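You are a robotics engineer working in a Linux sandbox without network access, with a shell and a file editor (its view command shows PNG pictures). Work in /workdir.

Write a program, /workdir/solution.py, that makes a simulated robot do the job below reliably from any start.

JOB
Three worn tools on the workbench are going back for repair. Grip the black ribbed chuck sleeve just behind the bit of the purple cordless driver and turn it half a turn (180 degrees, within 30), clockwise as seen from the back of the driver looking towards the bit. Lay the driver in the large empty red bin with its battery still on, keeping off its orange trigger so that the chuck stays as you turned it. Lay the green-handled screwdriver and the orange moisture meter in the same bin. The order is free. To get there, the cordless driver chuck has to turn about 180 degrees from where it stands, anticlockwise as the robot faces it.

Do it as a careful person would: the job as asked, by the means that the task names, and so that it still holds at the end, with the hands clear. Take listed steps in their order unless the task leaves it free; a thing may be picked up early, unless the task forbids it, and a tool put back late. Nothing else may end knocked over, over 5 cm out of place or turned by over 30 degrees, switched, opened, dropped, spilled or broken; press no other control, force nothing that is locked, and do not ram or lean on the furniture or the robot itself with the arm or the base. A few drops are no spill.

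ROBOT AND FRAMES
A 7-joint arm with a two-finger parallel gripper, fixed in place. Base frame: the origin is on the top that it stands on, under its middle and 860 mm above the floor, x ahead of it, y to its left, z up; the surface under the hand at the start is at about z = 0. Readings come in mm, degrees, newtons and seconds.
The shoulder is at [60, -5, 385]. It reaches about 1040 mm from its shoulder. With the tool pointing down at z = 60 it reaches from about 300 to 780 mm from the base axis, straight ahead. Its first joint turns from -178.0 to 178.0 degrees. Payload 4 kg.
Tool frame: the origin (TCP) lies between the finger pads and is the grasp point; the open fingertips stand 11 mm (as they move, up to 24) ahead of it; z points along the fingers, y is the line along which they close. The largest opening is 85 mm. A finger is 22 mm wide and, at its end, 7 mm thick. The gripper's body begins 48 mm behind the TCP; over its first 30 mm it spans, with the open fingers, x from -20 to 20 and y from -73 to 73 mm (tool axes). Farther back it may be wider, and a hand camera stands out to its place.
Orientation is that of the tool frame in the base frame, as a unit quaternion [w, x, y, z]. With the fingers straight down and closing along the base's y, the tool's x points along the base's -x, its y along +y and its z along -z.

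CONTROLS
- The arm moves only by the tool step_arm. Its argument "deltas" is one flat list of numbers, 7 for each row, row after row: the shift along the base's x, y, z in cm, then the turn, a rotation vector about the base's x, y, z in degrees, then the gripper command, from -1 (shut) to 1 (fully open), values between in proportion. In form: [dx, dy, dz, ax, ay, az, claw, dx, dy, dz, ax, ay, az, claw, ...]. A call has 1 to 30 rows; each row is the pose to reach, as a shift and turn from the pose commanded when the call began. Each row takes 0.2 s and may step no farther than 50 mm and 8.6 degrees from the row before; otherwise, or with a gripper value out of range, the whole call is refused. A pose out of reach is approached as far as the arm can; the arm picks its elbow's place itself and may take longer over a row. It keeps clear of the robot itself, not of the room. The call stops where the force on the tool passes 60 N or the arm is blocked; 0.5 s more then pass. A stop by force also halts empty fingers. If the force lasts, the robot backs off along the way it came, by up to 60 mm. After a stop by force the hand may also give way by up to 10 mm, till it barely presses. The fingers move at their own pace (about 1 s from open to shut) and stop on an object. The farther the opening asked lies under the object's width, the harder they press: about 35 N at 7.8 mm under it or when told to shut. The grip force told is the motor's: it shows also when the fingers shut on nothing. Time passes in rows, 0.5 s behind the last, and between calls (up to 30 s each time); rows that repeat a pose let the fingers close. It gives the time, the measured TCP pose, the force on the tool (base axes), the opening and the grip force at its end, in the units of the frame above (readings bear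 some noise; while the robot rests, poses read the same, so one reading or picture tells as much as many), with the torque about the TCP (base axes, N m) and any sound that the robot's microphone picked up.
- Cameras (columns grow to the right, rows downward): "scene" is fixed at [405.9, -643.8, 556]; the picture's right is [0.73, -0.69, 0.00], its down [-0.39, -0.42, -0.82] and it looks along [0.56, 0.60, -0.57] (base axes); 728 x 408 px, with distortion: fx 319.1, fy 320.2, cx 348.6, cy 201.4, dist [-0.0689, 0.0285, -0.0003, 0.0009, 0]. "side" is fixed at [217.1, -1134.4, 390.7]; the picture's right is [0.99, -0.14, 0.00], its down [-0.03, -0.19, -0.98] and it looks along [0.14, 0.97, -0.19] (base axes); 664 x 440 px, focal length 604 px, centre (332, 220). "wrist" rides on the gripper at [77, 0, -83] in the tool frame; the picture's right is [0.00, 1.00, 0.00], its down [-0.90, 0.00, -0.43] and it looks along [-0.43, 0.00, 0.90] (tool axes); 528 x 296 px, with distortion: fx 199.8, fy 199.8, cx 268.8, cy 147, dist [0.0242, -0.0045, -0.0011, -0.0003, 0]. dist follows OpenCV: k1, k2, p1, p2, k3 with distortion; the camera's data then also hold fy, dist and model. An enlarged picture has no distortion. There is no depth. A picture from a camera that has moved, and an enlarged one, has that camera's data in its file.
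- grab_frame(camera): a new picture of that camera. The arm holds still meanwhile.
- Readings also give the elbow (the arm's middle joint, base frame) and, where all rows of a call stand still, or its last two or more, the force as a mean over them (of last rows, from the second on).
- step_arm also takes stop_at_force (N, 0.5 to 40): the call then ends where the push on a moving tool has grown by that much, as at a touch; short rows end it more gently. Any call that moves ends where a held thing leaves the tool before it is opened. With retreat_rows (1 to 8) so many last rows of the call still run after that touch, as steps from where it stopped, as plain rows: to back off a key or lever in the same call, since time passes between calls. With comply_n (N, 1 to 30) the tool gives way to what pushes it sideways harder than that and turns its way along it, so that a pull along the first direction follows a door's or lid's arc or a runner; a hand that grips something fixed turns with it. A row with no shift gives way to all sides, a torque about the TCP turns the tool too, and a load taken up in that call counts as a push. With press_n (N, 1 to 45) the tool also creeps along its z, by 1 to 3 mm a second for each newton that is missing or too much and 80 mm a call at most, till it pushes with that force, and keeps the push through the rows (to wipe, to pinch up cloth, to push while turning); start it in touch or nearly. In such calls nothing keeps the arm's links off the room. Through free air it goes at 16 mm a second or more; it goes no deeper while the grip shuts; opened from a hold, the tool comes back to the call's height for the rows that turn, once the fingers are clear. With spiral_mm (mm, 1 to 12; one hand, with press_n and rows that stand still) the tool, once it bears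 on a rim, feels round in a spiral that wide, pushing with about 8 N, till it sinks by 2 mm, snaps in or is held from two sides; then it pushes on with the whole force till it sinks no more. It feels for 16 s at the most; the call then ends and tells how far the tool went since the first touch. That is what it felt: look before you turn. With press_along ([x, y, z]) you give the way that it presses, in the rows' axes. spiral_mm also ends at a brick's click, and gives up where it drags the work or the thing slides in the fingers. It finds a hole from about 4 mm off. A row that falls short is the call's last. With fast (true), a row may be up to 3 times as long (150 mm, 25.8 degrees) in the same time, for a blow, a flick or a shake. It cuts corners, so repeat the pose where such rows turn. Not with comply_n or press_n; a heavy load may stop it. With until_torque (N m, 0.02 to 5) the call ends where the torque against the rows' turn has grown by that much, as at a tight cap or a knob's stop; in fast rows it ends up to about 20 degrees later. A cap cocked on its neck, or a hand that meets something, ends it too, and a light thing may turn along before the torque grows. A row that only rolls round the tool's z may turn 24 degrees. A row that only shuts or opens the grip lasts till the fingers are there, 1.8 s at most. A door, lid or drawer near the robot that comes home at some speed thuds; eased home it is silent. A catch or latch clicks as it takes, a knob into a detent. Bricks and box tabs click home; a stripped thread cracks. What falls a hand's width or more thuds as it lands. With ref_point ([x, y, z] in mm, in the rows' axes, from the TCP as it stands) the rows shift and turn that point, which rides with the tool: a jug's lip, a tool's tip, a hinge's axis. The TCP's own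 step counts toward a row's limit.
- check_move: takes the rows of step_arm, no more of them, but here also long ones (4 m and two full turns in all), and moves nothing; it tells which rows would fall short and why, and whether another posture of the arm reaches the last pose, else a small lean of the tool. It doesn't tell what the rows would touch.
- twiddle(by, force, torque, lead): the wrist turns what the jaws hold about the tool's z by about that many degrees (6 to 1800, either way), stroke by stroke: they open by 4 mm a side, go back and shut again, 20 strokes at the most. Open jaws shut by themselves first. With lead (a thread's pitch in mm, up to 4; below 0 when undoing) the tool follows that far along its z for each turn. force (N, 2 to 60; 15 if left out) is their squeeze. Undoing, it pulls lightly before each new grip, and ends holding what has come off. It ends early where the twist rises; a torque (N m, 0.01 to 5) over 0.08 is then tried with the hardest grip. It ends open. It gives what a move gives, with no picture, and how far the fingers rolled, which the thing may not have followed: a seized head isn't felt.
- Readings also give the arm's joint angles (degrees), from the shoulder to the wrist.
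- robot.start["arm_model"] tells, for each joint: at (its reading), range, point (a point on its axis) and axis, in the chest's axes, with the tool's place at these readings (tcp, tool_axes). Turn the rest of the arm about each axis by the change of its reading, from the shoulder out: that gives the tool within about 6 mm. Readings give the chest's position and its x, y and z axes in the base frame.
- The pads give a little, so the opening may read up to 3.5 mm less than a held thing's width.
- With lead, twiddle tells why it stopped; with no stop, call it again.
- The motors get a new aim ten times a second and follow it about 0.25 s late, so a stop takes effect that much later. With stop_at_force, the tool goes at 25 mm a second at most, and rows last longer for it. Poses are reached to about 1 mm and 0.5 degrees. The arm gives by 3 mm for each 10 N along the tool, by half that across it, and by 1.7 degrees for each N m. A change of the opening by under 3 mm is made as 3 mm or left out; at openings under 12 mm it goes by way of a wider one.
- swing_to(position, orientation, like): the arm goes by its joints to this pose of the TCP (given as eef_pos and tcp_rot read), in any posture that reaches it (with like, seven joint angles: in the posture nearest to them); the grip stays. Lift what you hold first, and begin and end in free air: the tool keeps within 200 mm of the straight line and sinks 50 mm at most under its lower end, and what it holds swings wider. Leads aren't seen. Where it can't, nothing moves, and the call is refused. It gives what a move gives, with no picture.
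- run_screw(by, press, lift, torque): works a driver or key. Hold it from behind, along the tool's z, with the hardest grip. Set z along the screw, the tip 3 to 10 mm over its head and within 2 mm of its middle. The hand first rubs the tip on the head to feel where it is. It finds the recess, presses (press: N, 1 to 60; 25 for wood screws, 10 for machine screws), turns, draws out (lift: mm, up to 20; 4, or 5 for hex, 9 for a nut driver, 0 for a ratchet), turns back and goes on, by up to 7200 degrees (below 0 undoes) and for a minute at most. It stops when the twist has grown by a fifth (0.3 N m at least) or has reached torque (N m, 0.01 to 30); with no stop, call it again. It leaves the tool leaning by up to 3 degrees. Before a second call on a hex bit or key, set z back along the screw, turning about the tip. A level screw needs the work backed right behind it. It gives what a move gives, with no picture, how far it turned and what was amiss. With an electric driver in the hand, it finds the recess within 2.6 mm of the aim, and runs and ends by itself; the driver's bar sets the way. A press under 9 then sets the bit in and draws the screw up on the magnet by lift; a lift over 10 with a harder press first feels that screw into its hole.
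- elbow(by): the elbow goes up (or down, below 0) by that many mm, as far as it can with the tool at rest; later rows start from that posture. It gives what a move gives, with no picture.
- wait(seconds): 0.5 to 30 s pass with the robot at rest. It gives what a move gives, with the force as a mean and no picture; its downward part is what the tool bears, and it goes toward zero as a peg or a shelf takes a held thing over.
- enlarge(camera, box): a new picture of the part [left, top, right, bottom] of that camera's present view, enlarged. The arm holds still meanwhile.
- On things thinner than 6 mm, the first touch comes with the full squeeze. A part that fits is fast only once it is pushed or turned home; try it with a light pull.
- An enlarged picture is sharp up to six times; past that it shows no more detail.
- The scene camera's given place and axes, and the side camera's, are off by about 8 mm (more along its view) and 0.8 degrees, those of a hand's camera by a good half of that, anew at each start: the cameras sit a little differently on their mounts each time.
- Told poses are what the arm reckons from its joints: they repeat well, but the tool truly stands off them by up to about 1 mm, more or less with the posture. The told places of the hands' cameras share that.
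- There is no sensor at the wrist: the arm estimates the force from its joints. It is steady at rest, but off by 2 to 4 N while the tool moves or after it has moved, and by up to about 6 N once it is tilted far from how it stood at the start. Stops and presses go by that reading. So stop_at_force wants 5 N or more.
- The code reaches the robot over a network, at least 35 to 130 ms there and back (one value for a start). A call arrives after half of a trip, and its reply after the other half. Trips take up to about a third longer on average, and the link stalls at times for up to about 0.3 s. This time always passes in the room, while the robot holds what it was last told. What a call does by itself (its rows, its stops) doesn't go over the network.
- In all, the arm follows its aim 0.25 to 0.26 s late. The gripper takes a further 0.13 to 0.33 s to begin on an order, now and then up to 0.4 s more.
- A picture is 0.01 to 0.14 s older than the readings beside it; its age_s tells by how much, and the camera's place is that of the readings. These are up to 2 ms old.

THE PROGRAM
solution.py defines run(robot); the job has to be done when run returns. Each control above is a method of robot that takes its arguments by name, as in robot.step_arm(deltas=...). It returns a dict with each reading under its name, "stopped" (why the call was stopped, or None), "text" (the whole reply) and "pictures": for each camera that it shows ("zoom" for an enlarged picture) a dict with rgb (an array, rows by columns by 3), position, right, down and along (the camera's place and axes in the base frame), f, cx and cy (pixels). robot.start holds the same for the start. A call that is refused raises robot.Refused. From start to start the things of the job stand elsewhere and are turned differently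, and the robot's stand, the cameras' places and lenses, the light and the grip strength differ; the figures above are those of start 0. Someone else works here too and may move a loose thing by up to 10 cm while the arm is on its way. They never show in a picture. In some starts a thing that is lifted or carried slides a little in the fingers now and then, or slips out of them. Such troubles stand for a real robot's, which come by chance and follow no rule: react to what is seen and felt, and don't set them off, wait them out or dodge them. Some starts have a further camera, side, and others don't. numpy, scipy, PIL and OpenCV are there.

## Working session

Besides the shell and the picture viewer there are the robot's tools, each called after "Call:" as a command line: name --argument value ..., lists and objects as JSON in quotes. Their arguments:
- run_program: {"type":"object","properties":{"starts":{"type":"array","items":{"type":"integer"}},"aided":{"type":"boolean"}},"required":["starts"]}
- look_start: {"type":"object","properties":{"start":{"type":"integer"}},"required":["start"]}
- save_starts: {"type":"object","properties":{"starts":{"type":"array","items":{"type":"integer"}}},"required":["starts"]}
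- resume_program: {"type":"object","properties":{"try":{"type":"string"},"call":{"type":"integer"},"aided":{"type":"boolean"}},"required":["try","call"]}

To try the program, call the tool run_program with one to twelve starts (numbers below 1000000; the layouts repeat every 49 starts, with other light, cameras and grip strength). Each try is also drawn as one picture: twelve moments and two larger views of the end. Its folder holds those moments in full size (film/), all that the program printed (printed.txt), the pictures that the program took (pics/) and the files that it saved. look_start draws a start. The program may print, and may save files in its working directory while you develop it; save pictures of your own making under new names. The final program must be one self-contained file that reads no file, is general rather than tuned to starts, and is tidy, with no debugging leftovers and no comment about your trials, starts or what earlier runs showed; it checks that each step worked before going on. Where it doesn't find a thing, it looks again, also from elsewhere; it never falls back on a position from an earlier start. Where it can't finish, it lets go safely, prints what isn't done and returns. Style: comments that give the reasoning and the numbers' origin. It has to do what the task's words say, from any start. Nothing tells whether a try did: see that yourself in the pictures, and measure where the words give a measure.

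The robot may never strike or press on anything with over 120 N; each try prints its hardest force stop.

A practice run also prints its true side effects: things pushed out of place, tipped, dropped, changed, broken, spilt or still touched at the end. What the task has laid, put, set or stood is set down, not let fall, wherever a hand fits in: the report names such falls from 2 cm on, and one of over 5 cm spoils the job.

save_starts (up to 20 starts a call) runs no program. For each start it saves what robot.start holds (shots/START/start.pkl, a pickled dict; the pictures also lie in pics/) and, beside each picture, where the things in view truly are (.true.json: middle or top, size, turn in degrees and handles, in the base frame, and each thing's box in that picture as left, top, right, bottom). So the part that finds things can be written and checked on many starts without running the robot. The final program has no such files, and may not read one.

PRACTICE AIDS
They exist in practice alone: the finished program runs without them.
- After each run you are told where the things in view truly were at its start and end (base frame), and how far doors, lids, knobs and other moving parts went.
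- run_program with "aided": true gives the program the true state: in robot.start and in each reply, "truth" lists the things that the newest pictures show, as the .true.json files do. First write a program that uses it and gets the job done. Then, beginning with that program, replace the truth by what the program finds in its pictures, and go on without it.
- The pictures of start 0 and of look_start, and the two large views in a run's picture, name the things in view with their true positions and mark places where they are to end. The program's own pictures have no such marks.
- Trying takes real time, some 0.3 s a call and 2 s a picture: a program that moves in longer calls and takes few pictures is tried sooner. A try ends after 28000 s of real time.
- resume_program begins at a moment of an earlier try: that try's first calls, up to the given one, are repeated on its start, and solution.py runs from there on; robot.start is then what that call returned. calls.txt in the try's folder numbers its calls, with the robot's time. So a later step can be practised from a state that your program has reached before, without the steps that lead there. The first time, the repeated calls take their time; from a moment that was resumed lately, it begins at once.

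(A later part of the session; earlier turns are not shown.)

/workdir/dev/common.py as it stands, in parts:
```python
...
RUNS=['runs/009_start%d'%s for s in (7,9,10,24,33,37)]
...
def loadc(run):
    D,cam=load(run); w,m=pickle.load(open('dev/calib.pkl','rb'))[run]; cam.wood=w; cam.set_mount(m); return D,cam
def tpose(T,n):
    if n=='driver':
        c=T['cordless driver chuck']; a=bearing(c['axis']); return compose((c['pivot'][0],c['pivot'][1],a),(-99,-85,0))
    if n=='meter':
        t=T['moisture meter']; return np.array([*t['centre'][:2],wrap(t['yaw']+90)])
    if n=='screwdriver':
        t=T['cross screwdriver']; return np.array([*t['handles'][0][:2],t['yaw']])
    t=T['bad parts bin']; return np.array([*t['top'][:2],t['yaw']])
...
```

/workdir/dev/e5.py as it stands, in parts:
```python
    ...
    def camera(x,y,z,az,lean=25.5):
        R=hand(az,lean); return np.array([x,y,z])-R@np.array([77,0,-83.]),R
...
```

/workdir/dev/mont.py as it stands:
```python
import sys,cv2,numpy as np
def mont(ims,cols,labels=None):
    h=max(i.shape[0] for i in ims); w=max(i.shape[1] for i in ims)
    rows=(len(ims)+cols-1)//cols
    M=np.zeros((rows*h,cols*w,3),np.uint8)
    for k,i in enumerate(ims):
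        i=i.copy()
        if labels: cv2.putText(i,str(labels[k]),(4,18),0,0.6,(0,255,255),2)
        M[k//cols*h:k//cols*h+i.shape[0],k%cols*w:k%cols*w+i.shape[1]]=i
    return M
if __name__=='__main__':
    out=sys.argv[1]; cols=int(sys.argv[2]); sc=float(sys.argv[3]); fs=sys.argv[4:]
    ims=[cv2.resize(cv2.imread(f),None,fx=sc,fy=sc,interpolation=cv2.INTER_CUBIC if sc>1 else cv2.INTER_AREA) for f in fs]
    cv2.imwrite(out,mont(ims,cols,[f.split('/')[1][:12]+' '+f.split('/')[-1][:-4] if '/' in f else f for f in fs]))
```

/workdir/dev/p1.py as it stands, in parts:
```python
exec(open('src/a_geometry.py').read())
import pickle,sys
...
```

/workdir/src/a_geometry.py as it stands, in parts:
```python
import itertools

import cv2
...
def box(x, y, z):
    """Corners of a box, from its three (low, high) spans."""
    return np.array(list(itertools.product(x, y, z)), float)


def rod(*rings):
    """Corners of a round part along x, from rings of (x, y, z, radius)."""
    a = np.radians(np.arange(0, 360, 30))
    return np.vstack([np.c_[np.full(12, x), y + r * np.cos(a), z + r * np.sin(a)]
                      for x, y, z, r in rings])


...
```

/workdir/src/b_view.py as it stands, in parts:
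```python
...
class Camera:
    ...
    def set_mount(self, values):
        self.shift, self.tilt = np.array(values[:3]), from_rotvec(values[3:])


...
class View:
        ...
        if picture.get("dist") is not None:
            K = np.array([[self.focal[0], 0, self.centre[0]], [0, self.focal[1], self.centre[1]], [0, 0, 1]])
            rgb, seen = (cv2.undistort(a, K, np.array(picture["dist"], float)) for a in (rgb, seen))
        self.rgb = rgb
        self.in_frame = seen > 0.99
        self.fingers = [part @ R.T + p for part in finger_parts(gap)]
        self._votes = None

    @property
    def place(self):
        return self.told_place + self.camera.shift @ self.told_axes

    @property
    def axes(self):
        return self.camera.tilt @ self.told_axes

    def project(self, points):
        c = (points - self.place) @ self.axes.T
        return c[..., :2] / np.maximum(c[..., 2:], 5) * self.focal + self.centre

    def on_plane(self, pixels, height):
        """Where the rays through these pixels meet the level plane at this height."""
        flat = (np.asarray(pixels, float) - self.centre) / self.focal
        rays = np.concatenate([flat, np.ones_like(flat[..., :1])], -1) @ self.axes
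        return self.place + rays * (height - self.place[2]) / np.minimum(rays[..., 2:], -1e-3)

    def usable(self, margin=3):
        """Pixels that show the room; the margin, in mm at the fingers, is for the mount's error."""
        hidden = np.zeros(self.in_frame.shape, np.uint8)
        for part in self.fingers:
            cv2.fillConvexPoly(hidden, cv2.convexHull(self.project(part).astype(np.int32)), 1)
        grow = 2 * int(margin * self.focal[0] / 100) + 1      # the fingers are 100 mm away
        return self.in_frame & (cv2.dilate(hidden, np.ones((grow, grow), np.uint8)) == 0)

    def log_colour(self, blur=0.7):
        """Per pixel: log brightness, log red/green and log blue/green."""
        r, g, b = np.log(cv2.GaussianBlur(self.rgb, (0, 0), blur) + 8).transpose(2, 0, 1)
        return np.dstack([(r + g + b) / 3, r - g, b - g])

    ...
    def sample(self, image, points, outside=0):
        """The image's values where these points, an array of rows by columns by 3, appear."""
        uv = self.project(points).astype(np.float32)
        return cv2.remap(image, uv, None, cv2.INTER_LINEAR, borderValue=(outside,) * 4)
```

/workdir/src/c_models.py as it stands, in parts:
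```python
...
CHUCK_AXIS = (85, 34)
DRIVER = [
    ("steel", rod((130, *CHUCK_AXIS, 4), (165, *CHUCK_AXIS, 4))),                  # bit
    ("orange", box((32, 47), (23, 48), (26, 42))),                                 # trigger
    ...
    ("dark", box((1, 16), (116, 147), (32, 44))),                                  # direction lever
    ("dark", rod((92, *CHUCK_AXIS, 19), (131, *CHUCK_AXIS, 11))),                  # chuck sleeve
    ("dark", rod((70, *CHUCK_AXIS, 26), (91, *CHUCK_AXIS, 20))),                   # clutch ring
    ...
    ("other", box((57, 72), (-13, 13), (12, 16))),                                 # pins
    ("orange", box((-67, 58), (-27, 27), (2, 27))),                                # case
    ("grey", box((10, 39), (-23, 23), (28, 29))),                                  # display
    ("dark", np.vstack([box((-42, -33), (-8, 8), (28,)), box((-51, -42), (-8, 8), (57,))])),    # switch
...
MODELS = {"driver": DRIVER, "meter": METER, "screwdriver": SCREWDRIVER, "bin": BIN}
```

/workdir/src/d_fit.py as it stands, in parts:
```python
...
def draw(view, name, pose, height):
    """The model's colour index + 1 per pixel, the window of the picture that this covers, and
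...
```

View /workdir/dev/m1.png

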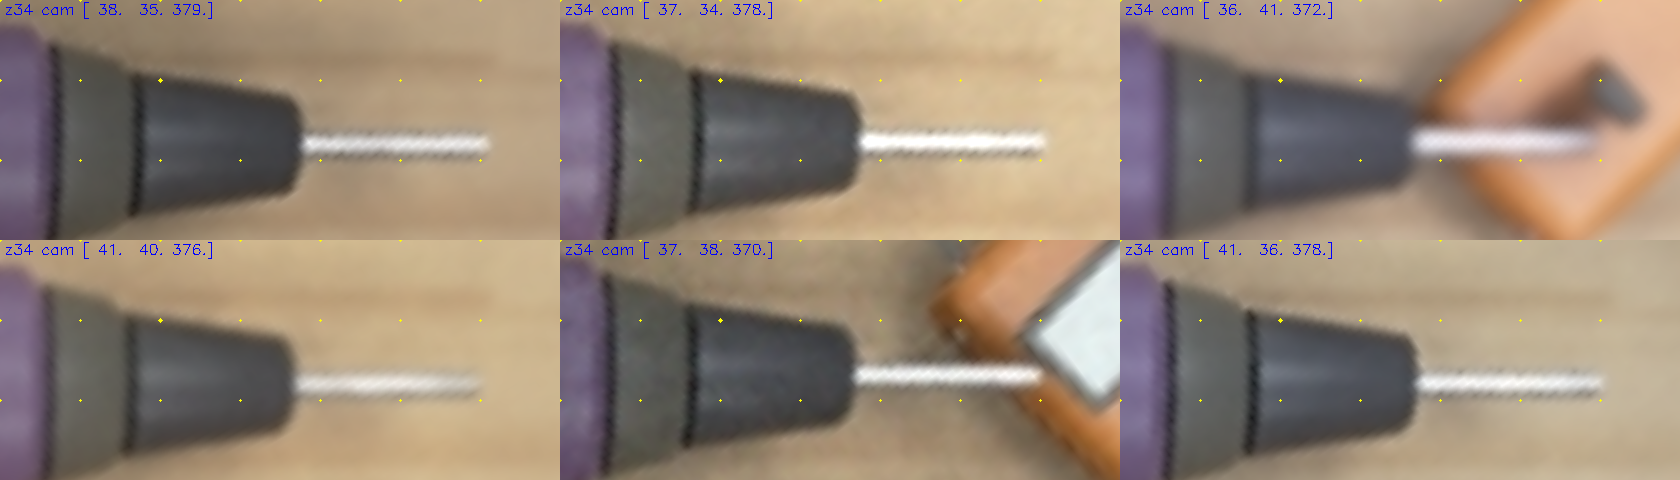

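```bash
cd /workdir && python3 - <<'E'
s=open('src/c_models.py').read()
s=s.replace('rod((130, *CHUCK_AXIS, 4), (165, *CHUCK_AXIS, 4))','rod((134, *CHUCK_AXIS, 3), (181, *CHUCK_AXIS, 3))').replace('rod((92, *CHUCK_AXIS, 19), (131, *CHUCK_AXIS, 11))','rod((92, *CHUCK_AXIS, 19), (134, *CHUCK_AXIS, 12))')
s=s.replace('box((-67, 58), (-27, 27), (2, 27))','box((-68, 57), (-27, 27), (2, 27))').replace('box((10, 39), (-23, 23), (28, 29))','box((9, 38), (-23, 23), (28, 29))')
open('src/c_models.py','w').write(s)
s=open('src/a_geometry.py').read()
s=s.replace('import itertools\n','import functools\nimport itertools\n')
open('src/a_geometry.py','w').write(s)
E
cat > src/e_map.py <<'E'


# ------------------------------------------------------------------------------------------
# Learning the light, the camera's mount and the rest of the bench from overlapping pictures
# ------------------------------------------------------------------------------------------

def learn_wood(camera, views):
    """The bench is the commonest warm but pale colour in the pictures."""
    colours = np.vstack([view.log_colour()[view.usable()][::7] for view in views])
    _, red, blue = colours.T
    warm = colours[(red - blue > 0.15) & (red < 0.35) & (blue < 0)]
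    if len(warm) < 200:
        return
    wood = np.median(warm, 0)
    for _ in range(5):
        wood = np.median(warm[np.hypot(*(warm - wood)[:, 1:].T) < 0.1], 0)
    camera.wood = wood
    for view in views:
        view.forget()


def calibrate(camera, views):
    """Find the mount's error as the one under which the wood's grain, laid on z = 0, falls on
    itself in all pictures.  Coarse grain first, for a wide catch, then the fine grain."""
    spread = np.array([3, 3, 3, 0.3, 0.3, 0.3])          # the mount's stated error, per axis
    ground = grid_around(views, 450, 5)
    light, wood = [], []
    for view in views:
        colour = view.log_colour(1.0) - camera.wood
        plain = (np.hypot(colour[..., 1], colour[..., 2]) < 0.13) & (abs(colour[..., 0]) < 0.6)
        wood.append(cv2.erode((plain & view.usable()).astype(np.float32), np.ones((7, 7))))
        light.append(colour[..., 0].astype(np.float32))
    mount = np.zeros(6)
    for blur in (2.5, 1.0):
        camera.set_mount(mount)
        grain = [masked_blur(a, w, blur) - masked_blur(a, w, 3 * blur) for a, w in zip(light, wood)]
        shown = np.array([view.sample(cv2.erode(w, np.ones((5, 5))), ground) > 0.99
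                          for view, w in zip(views, wood)])
        shared = shown.sum(0) >= 2
        points, shown = ground[shared], shown[:, shared]
        if len(points) < 1000:
            return

        def mismatch(values):
            camera.set_mount(values)
            seen = np.array([ndimage.map_coordinates(g, view.project(points).T[::-1], order=1)
                             for view, g in zip(views, grain)])
            return (seen - (seen * shown).sum(0) / shown.sum(0))[shown]

        scale = 1.5 * np.median(abs(mismatch(mount)))

        def residuals(values):
            return np.r_[mismatch(values) / scale, values / spread]

        def slopes(values):
            return np.array([(residuals(values + step) - residuals(values - step)) / (2 * step.sum())
                             for step in np.diag(spread / 6)]).T

        mount = least_squares(residuals, mount, slopes, loss="cauchy", f_scale=2,
                              x_scale=spread, max_nfev=12).x
    camera.set_mount(np.clip(mount, -4 * spread, 4 * spread))
    for view in views:
        view.forget()


def masked_blur(image, mask, sigma):
    return cv2.GaussianBlur(image * mask, (0, 0), sigma) / (cv2.GaussianBlur(mask, (0, 0), sigma) + 1e-6)


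def grid_around(views, margin, cell):
    """Points of the plane z = 0 around the cameras' places, as rows (y) by columns (x) by 3."""
    places = np.array([view.place[:2] for view in views])
    low, high = places.min(0) - margin, places.max(0) + margin
    x, y = np.meshgrid(np.arange(low[0], high[0], cell), np.arange(low[1], high[1], cell))
    return np.dstack([x, y, np.zeros_like(x)])


# Heights tried for each pixel: the floor and shelves under the bench, its top, and things on it.
HEIGHTS = np.r_[-860, -650, -400, -200, 0:64:8, 64:140:10, 150:330:25].astype(np.float32)
TOP = 4


def pixel_heights(views, features, index):
    """The height of what every second pixel of one picture shows: the one at which the
    neighbouring pictures look the same there."""
    view, own = views[index], features[index][::2, ::2]
    pixels = 2 * np.dstack(np.meshgrid(np.arange(own.shape[1]), np.arange(own.shape[0])))
    apart = np.array([np.linalg.norm(other.place - view.place) for other in views])
    neighbours = [k for k in np.argsort(apart) if apart[k] > 60][:6]
    cost = []
    for height in HEIGHTS:
        points, errors = view.on_plane(pixels, height).astype(np.float32), []
        for k in neighbours:
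            other = views[k].sample(features[k], points)
            both = ((other[..., 3] > 0.99) & (own[..., 3] > 0.99)).astype(np.float32)
            weight = cv2.blur(both, (5, 5)) + 1e-6
            change = (other - own)[..., :3] * both[..., None]
            change[..., 0] -= 0.85 * cv2.blur(change[..., 0], (5, 5)) / weight * both    # gloss differs
            error = cv2.blur(np.minimum(abs(change).sum(2), 0.2), (5, 5)) / weight
            errors.append(np.where((weight > 0.5) & (both > 0), error, np.nan))
        best = np.sort(errors, 0)[:3]                    # the others may have the spot hidden
        count = np.isfinite(best).sum(0)
        cost.append(np.where(count > 0, np.nansum(best, 0) / np.maximum(count, 1), np.nan))
    cost = np.array(cost, np.float32)
    light, red, blue = own[..., 0], own[..., 1] / 1.5, own[..., 2] / 1.5
    cool, rosy = 0.88 * blue - 0.48 * red, 0.88 * red + 0.48 * blue
    wood = (abs(rosy) < 0.06) & (abs(cool) < 0.1)
    concrete = (abs(rosy) < 0.06) & (cool > 0.1) & (cool < 0.3) & (light > -0.5)
    compared = np.isfinite(cost)
    usual = cost[TOP][wood & compared[TOP]]
    cost = np.minimum(np.nan_to_num(cost / (np.median(usual) if usual.size else 0.02), nan=5), 5)
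    cost = np.where(compared, cost, np.median(cost, 0))
    # Where the grain says little, colour does: wood is likely the top, concrete the floor.
    cost[:TOP] += np.where(concrete, -0.3, np.where(wood, 0.3, 2))
    cost[TOP] += np.where(wood, -0.15, 1)
    cost[TOP:] += 0.001 * HEIGHTS[TOP:, None, None]
    return np.where(compared[TOP], HEIGHTS[smoothest(cost)], np.nan).astype(np.float32)


def smoothest(cost, step=0.25, jump=1.2):
    """Semi-global matching: the cheapest label per pixel when changing labels costs too."""
    total = np.zeros_like(cost)
    for axis, way in itertools.product((1, 2), (1, -1)):
        lines, sums = (np.moveaxis(a, axis, 0)[::way] for a in (cost, total))
        run = np.zeros_like(lines[0])
        for line, out in zip(lines, sums):
            run -= run.min(0)
            best = np.minimum(run, jump)
            best[1:] = np.minimum(best[1:], run[:-1] + step)
            best[:-1] = np.minimum(best[:-1], run[1:] + step)
            run = line + best
            out += run
    return total.argmin(0)


CELL = 2.5


class Bench:
    """A map of all that is not part of the job: its height, and the distance from the bench's edge."""

    def __init__(self, views, poses):
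        features, covered = [], []
        for view in views:
            things = np.zeros(view.in_frame.shape, np.uint8)
            for name, pose in poses.items():
                label, window, _ = draw(view, name, pose, 0)
                things[window] |= label
            things = cv2.dilate(things, np.ones((9, 9), np.uint8)) > 0
            colour = (view.log_colour(1.0) - view.camera.wood) * (1, 1.5, 1.5)
            features.append(np.dstack([colour, view.usable() & ~things]).astype(np.float32))
            covered.append((things & view.usable())[::2, ::2].astype(np.float32))
        surfaces = [pixel_heights(views, features, k) for k in range(len(views))]

        # Each picture votes on each point of a column: seen through, on a surface, or behind one.
        # Behind a thing of the job the bench is taken as bare unless another picture objects.
        ground = grid_around(views, 450, 2 * CELL)
        levels = np.r_[-15, 10:140:6, 150:330:25]
        clear, solid = [], []
        for level in levels:
            through = on = behind = 0
            for view, surface, cover in zip(views, surfaces, covered):
                uv = (view.project(ground + level * Z) / 2).astype(np.float32)
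                seen = cv2.remap(surface, uv, None, cv2.INTER_NEAREST, borderValue=np.nan)
                through += (seen < level) + 0.2 * (level > 0) * cv2.remap(cover, uv, None, cv2.INTER_NEAREST)
                on += (seen >= level) & (seen < level + 30)
                behind += seen >= level + 30
            clear.append((through > 0) & (through >= on + 0.4 * behind))
            solid.append((on >= 2) & (on > 2 * through))
        clear = np.array(clear)
        clear[1:-1] &= clear[2:]
        tops = np.r_[0, 0, levels[2:]]
        height = np.maximum(tops[np.where(clear.any(0), clear.argmax(0), -1)],
                            np.where(solid, tops[:, None, None], 0).max(0) * ~clear[1])
        # Nails and the like are too thin to be seen, so tall things count as a fifth taller.
        height = cv2.medianBlur(np.where(height > 60, 1.2 * height, height).astype(np.float32), 3)
        void = cv2.morphologyEx((clear[0] & (height == 0)).astype(np.uint8), cv2.MORPH_OPEN, np.ones((9, 9)))
        self.low = ground[0, 0, :2] - CELL / 2
        self.height, void = (a.repeat(2, 0).repeat(2, 1) for a in (height, void))
        self.from_edge = cv2.distanceTransform(1 - void, cv2.DIST_L2, 3) * CELL

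    def cells(self, points):
        """Row and column of each point."""
        index = np.rint((np.asarray(points)[..., :2] - self.low) / CELL).astype(int)
        return (np.clip(index[..., 1], 0, self.height.shape[0] - 1),
                np.clip(index[..., 0], 0, self.height.shape[1] - 1))

    def inland(self, points):
        """The least distance of these points from the bench's edge."""
        return self.from_edge[self.cells(points)].min()
E
python3 - <<'E'
s=open('/workdir/src/b_view.py').read()
s=s.replace('''    @property
    def place(self):''','''    def forget(self):
        """Drop what was worked out with an earlier wood colour or mount."""
        self._votes = None

    @property
    def place(self):''')
open('/workdir/src/b_view.py','w').write(s)
E
cat > dev/h3.py <<'E'
exec(open('dev/common.py').read())
def showmap(b,size=600):
    a=cv2.applyColorMap((b.height*1.6+32).clip(0,255).astype(np.uint8),cv2.COLORMAP_TURBO); a[b.from_edge==0]=0
    return cv2.resize(a[::-1],None,fx=size/max(a.shape),fy=size/max(a.shape),interpolation=cv2.INTER_AREA)
if __name__=='__main__':
  ims=[]
  for run in RUNS:
    D,cam=loadc(run); DD=[d for d in D if d['tag'] in('survey','first','bad parts bin','cordless driver','moisture meter')]; V=[d['v'] for d in DD]
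    poses={n:tpose(DD[-1]['T'],n) for n in MODELS}
    t=time.time(); b=Bench(V,poses); print(time.time()-t); ims.append(showmap(b))
  cv2.imwrite('dev/m1.png',mont(ims,3))
E
python3 dev/h3.py
```

```text
10.437084674835205
10.361952066421509
10.133963346481323
10.309196949005127
10.135276556015015
10.568720579147339
```

View /workdir/dev/m1.png

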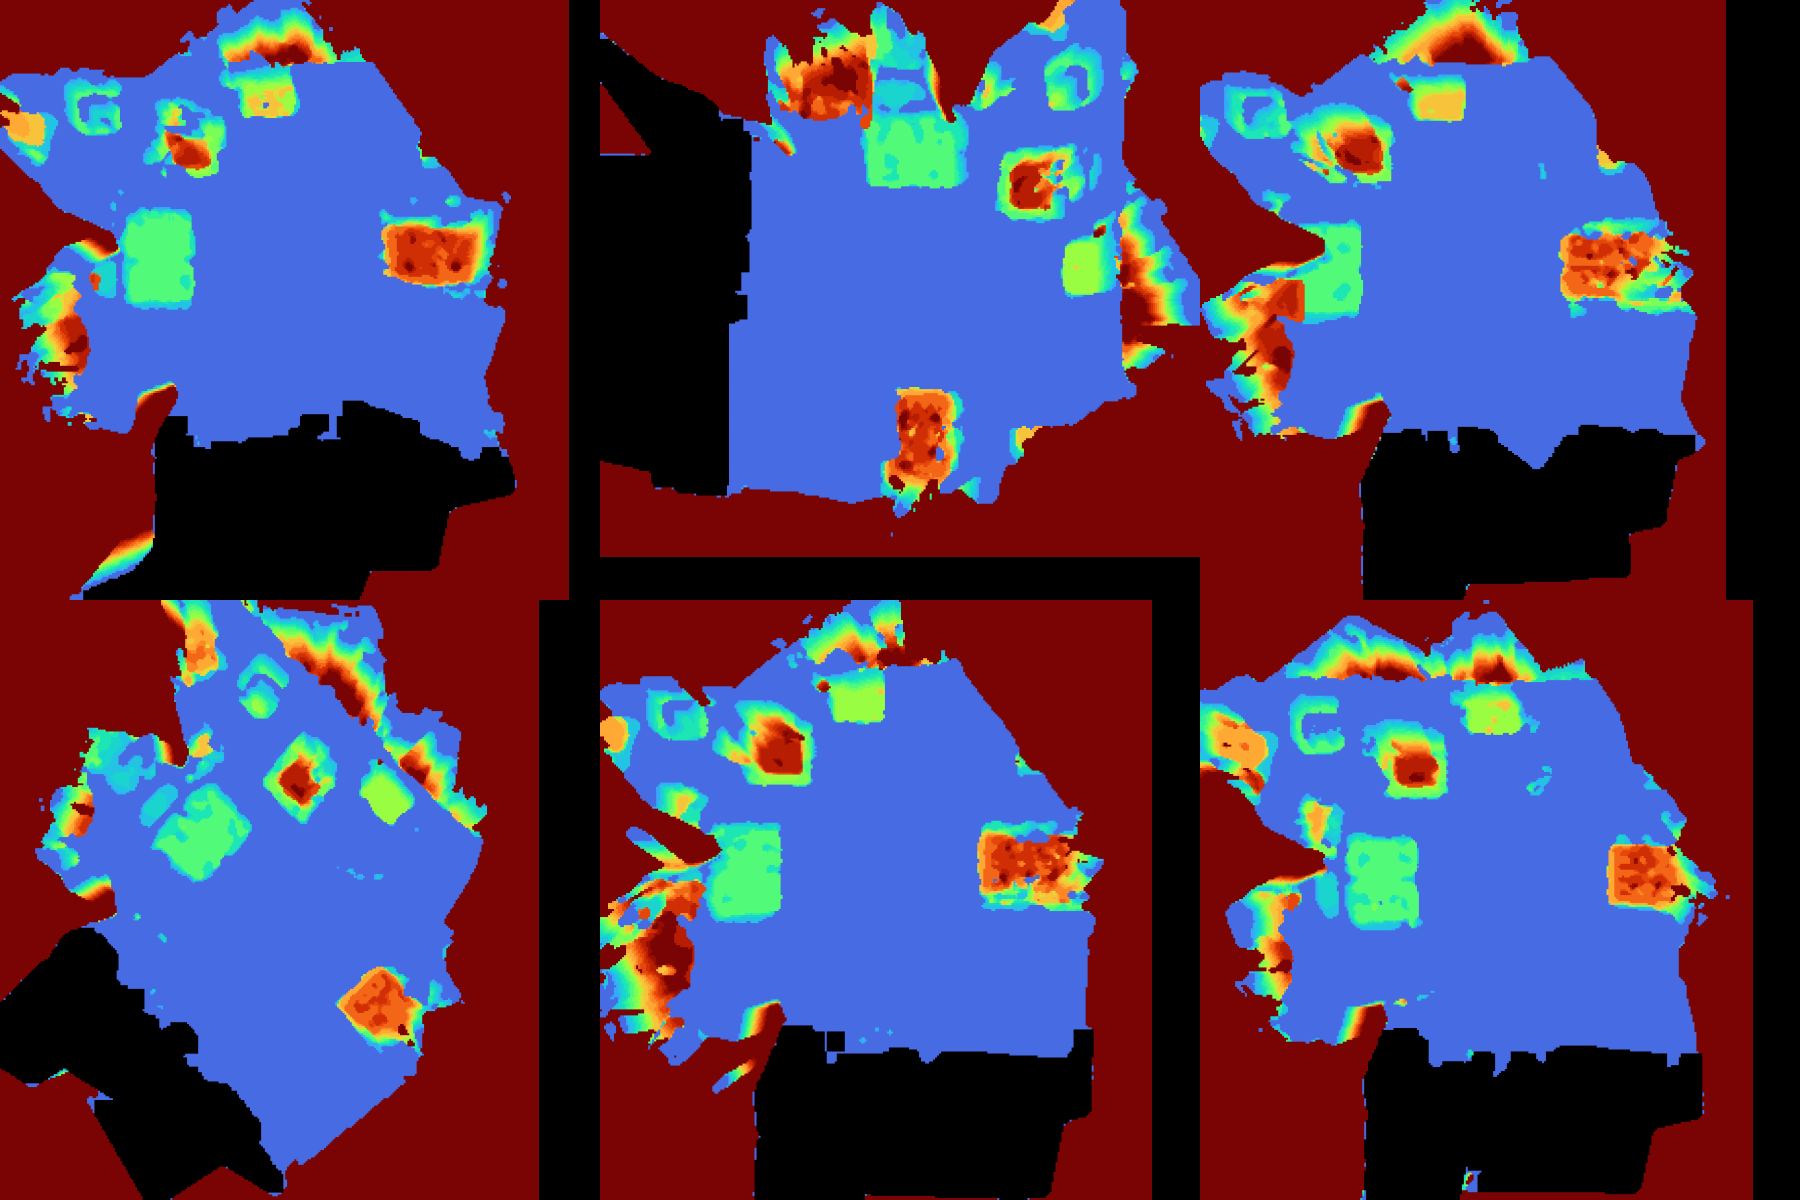

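```bash
cd /workdir && ls -la . src dev | head -120 && cat src/a_geometry.py src/b_view.py
```

```text
.:
total 40
drwxr-xr-x  8 agent agent 4096 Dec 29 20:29 .
drwxr-xr-x 22 root  root  4096 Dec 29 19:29 ..
drwxr-xr-x  2 agent agent 4096 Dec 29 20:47 dev
drwxr-xr-x  2 agent agent 4096 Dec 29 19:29 pics
drwxr-xr-x 21 agent agent 4096 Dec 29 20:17 runs
drwxr-xr-x 42 agent agent 4096 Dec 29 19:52 shots
-rw-r--r--  1 agent agent 7559 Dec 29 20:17 solution.py
drwxr-xr-x  2 agent agent 4096 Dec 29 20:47 src
drwxr-xr-x  3 agent agent 4096 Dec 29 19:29 start0

dev:
total 4464
drwxr-xr-x 2 agent agent    4096 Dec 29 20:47 .
drwxr-xr-x 8 agent agent    4096 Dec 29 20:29 ..
-rw-r--r-- 1 agent agent    3728 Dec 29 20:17 base.py
-rw-r--r-- 1 agent agent    1000 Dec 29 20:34 calib.pkl
-rw-r--r-- 1 agent agent 1673501 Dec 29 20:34 cls.pkl
-rw-r--r-- 1 agent agent    1732 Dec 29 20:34 common.py
-rw-r--r-- 1 agent agent     950 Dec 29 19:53 e1.py
-rw-r--r-- 1 agent agent    1565 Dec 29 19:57 e2.py
-rw-r--r-- 1 agent agent     316 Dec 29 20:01 e3.py
-rw-r--r-- 1 agent agent    1205 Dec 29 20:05 e4.py
-rw-r--r-- 1 agent agent    3831 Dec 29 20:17 e5.py
-rw-r--r-- 1 agent agent    2165 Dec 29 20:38 h1.py
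-rw-r--r-- 1 agent agent    3883 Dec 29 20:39 h2.py
-rw-r--r-- 1 agent agent     653 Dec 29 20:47 h3.py
-rw-r--r-- 1 agent agent     969 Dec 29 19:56 k1.py
-rw-r--r-- 1 agent agent     856 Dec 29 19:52 lay.py
-rw-r--r-- 1 agent agent  531613 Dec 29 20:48 m1.png
-rw-r--r-- 1 agent agent 2236789 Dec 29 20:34 m2.png
-rw-r--r-- 1 agent agent     761 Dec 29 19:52 mont.py
-rw-r--r-- 1 agent agent     722 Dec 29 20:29 p1.py
-rw-r--r-- 1 agent agent     509 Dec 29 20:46 p10.py
-rw-r--r-- 1 agent agent     713 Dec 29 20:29 p2.py
-rw-r--r-- 1 agent agent    2283 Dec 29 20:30 p3.py
-rw-r--r-- 1 agent agent     607 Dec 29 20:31 p4.py
-rw-r--r-- 1 agent agent     430 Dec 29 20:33 p5.py
-rw-r--r-- 1 agent agent     813 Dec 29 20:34 p6.py
-rw-r--r-- 1 agent agent    2403 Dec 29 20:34 p7.py
-rw-r--r-- 1 agent agent     885 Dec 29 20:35 p8.py
-rw-r--r-- 1 agent agent    1233 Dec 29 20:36 p9.py
-rw-r--r-- 1 agent agent    2971 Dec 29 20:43 pack.py
-rw-r--r-- 1 agent agent    1171 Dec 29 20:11 tq.py
-rw-r--r-- 1 agent agent     883 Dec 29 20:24 v1.py
-rw-r--r-- 1 agent agent     355 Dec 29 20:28 v2.py

src:
total 44
drwxr-xr-x 2 agent agent 4096 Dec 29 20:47 .
drwxr-xr-x 8 agent agent 4096 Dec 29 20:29 ..
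-rw-r--r-- 1 agent agent 4072 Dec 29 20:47 a_geometry.py
-rw-r--r-- 1 agent agent 5507 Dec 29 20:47 b_view.py
-rw-r--r-- 1 agent agent 2733 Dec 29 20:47 c_models.py
-rw-r--r-- 1 agent agent 6997 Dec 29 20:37 d_fit.py
-rw-r--r-- 1 agent agent 9598 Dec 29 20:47 e_map.py
import functools
import itertools

import cv2
import numpy as np
from scipy import ndimage
from scipy.optimize import least_squares
from scipy.spatial.transform import Rotation

# Lengths are in mm, angles in degrees, forces in N.  A "pose" of a thing on the bench is
# (x, y, yaw) in the base frame; a pose of the tool is a TCP position p and a rotation matrix R.
X, Y, Z = np.eye(3)


class Trouble(Exception):
    """A step did not work out; the message says what was seen or felt."""


# ------------------------------------------------------------------------------------------
# Geometry
# ------------------------------------------------------------------------------------------

def turn(axis, degrees):
    """Rotation matrix about a unit axis."""
    x, y, z = axis
    k = np.array([[0, -z, y], [z, 0, -x], [-y, x, 0]])
    a = np.radians(degrees)
    return np.eye(3) + np.sin(a) * k + (1 - np.cos(a)) * k @ k


def rotvec(R):
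    return Rotation.from_matrix(R).as_rotvec(degrees=True)


def from_rotvec(v):
    return Rotation.from_rotvec(v, degrees=True).as_matrix()


def from_quaternion(q):
    return Rotation.from_quat(np.roll(q, -1)).as_matrix()


def wrap(degrees):
    return (degrees + 180) % 360 - 180


def heading(degrees):
    return np.array([np.cos(np.radians(degrees)), np.sin(np.radians(degrees)), 0])


def bearing(v):
    return np.degrees(np.arctan2(v[1], v[0]))


def placed(points, pose):
    """Points of a thing's own frame in the base frame, for the thing lying at this pose."""
    return np.asarray(points, float) @ turn(Z, pose[2]).T + (pose[0], pose[1], 0)


def compose(outer, inner):
    """The pose that `inner`, given in the frame of `outer`, has in the base frame."""
    x, y, _ = placed((inner[0], inner[1], 0), outer)
    return np.array([x, y, wrap(outer[2] + inner[2])])


def inverse(pose):
    return compose((0, 0, -pose[2]), (-pose[0], -pose[1], 0))


def blend(a, b, share):
    """The pose this share of the way from a to b, turning the shorter way."""
    return np.asarray(a) + share * np.array([b[0] - a[0], b[1] - a[1], wrap(b[2] - a[2])])


def box(x, y, z):
    """Corners of a box, from its three (low, high) spans."""
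    return np.array(list(itertools.product(x, y, z)), float)


def rod(*rings):
    """Corners of a round part along x, from rings of (x, y, z, radius)."""
    a = np.radians(np.arange(0, 360, 30))
    return np.vstack([np.c_[np.full(12, x), y + r * np.cos(a), z + r * np.sin(a)]
                      for x, y, z, r in rings])


def hand(azimuth, lean=0, roll=0):
    """Tool orientation with the fingers down and the camera's side towards the azimuth.

    lean tips the wrist away from the camera's side, which keeps the pads upright;
    roll tips it sideways, about the level line of the azimuth."""
    return turn(Z, azimuth) @ turn(X, roll) @ turn(Y, -lean) @ np.diag([1.0, -1, -1])


def tip_ahead(gap):
    """How far the fingertips stand ahead of the TCP: 11 when open, 24 when shut, since each
    finger swings on a 57 mm link."""
    return np.sqrt(57.1 ** 2 - (gap / 2 - 5) ** 2) - 32


def finger_parts(gap):
    """Convex parts of both fingers and the palm in the tool frame, at this opening."""
    g, tip = gap / 2, tip_ahead(gap)
    swing = np.arctan2(tip + 32, g - 5) - np.radians(49 + 6.8)
    knee = (30.6 + 31.7 * np.cos(swing), -83.5 + 31.7 * np.sin(swing))
    heel = (g + 25.7, tip - 51)

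    def link(half_width, *joints):
        return np.vstack([box((-half_width, half_width), (y - 6, y + 6), (z - 6, z + 6))
                          for y, z in joints])

    finger = [np.vstack([box((-11, 11), (g, g + 7), (tip,)), box((-11, 11), (g, g + 14), (tip - 37,))]),
              link(14, (g + 7, tip - 38), heel), link(14, heel, knee),
              link(20, (g + 8, tip - 46), (13, -77))]
    return finger + [part * (1, -1, 1) for part in finger] + [box((-20, 20), (-36, 36), (-80, -48))]


SHOULDER = np.array([60.0, 0, 385])


def radius(p):
    """Level distance from the arm's first axis."""
    return np.hypot(p[0] - SHOULDER[0], p[1] - SHOULDER[1])


# ------------------------------------------------------------------------------------------
# Pictures
# ------------------------------------------------------------------------------------------

COLOURS = ("other", "orange", "red", "purple", "green", "dark", "dark or green", "grey", "steel")


class Camera:
    """What holds for all pictures of the wrist camera and is learnt from the first ones."""

    def __init__(self):
        self.shift = np.zeros(3)      # true minus told place, in the camera's axes
        self.tilt = np.eye(3)         # turn from the told axes to the true ones
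        self.wood = np.zeros(3)       # log colour of the bench: the reference for light and cast

    def set_mount(self, values):
        self.shift, self.tilt = np.array(values[:3]), from_rotvec(values[3:])


def ramp(value, low, high):
    """0 up to low, 1 from high on."""
    return np.clip((value - low) / (high - low), 0, 1)


class View:
    """One wrist picture without distortion, with the pixels that the hand hides marked."""

    def __init__(self, camera, picture, p, R, gap):
        self.camera = camera
        self.focal = np.array([picture["f"], picture.get("fy", picture["f"])], float)
        self.centre = np.array([picture["cx"], picture["cy"]], float)
        self.told_place = np.array(picture["position"], float)
        self.told_axes = np.array([picture[k] for k in ("right", "down", "along")], float)
        rgb = np.asarray(picture["rgb"], np.float32)
        seen = np.ones(rgb.shape[:2], np.float32)
        if picture.get("dist") is not None:
            K = np.array([[self.focal[0], 0, self.centre[0]], [0, self.focal[1], self.centre[1]], [0, 0, 1]])
            rgb, seen = (cv2.undistort(a, K, np.array(picture["dist"], float)) for a in (rgb, seen))
        self.rgb = rgb
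        self.in_frame = seen > 0.99
        self.fingers = [part @ R.T + p for part in finger_parts(gap)]
        self._votes = None

    def forget(self):
        """Drop what was worked out with an earlier wood colour or mount."""
        self._votes = None

    @property
    def place(self):
        return self.told_place + self.camera.shift @ self.told_axes

    @property
    def axes(self):
        return self.camera.tilt @ self.told_axes

    def project(self, points):
        c = (points - self.place) @ self.axes.T
        return c[..., :2] / np.maximum(c[..., 2:], 5) * self.focal + self.centre

    def on_plane(self, pixels, height):
        """Where the rays through these pixels meet the level plane at this height."""
        flat = (np.asarray(pixels, float) - self.centre) / self.focal
        rays = np.concatenate([flat, np.ones_like(flat[..., :1])], -1) @ self.axes
        return self.place + rays * (height - self.place[2]) / np.minimum(rays[..., 2:], -1e-3)

    def usable(self, margin=3):
        """Pixels that show the room; the margin, in mm at the fingers, is for the mount's error."""
        hidden = np.zeros(self.in_frame.shape, np.uint8)
        for part in self.fingers:
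            cv2.fillConvexPoly(hidden, cv2.convexHull(self.project(part).astype(np.int32)), 1)
        grow = 2 * int(margin * self.focal[0] / 100) + 1      # the fingers are 100 mm away
        return self.in_frame & (cv2.dilate(hidden, np.ones((grow, grow), np.uint8)) == 0)

    def log_colour(self, blur=0.7):
        """Per pixel: log brightness, log red/green and log blue/green."""
        r, g, b = np.log(cv2.GaussianBlur(self.rgb, (0, 0), blur) + 8).transpose(2, 0, 1)
        return np.dstack([(r + g + b) / 3, r - g, b - g])

    def votes(self):
        """For each of COLOURS, an image from -1 (surely not) to 1 (surely); 0 where hidden.

        The limits lie halfway between the colours' clusters, measured against the bench's wood."""
        if self._votes is None:
            light, red, blue = (self.log_colour() - self.camera.wood).transpose(2, 0, 1)
            cool = 0.88 * blue - 0.48 * red       # along the line from wood (0) to grey (0.25)
            rosy = 0.88 * red + 0.48 * blue       # across it
            grey = ramp(cool, 0.06, 0.18) * ramp(-abs(rosy), -0.17, -0.07)
            dark = grey * ramp(-light, 0.1, 0.4)
            green = ramp(-rosy, 0.09, 0.21) * ramp(-blue, -0.27, -0.15)
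            warm = ramp(-blue - 0.3 * red, -0.11, -0.05)      # parts orange from red, even in a glare
            share = {
                "other": np.full(light.shape, 0.5),
                "orange": ramp(red + 0.2 * blue, 0.045, 0.11) * warm,
                "red": ramp(red, 0.12, 0.3) * (1 - warm) * ramp(-blue, -0.34, -0.26),
                "purple": ramp(rosy, 0.06, 0.16) * ramp(cool, 0.08, 0.24),
                "green": green * ramp(-light, -0.05, 0.15),
                "dark": dark,
                "dark or green": np.minimum(dark + green, 1) * ramp(-light, 0.05, 0.3),
                "grey": grey,
                "steel": 0.5 + 0.5 * ramp(cv2.morphologyEx(grey, cv2.MORPH_TOPHAT, np.ones((17, 17))), 0.1, 0.6),
            }
            usable = self.usable()
            self._votes = np.array([cv2.GaussianBlur(2 * share[c] - 1, (0, 0), 0.8) * usable
                                    for c in COLOURS], np.float32), usable
        return self._votes

    def sample(self, image, points, outside=0):
        """The image's values where these points, an array of rows by columns by 3, appear."""
        uv = self.project(points).astype(np.float32)
        return cv2.remap(image, uv, None, cv2.INTER_LINEAR, borderValue=(outside,) * 4)
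```

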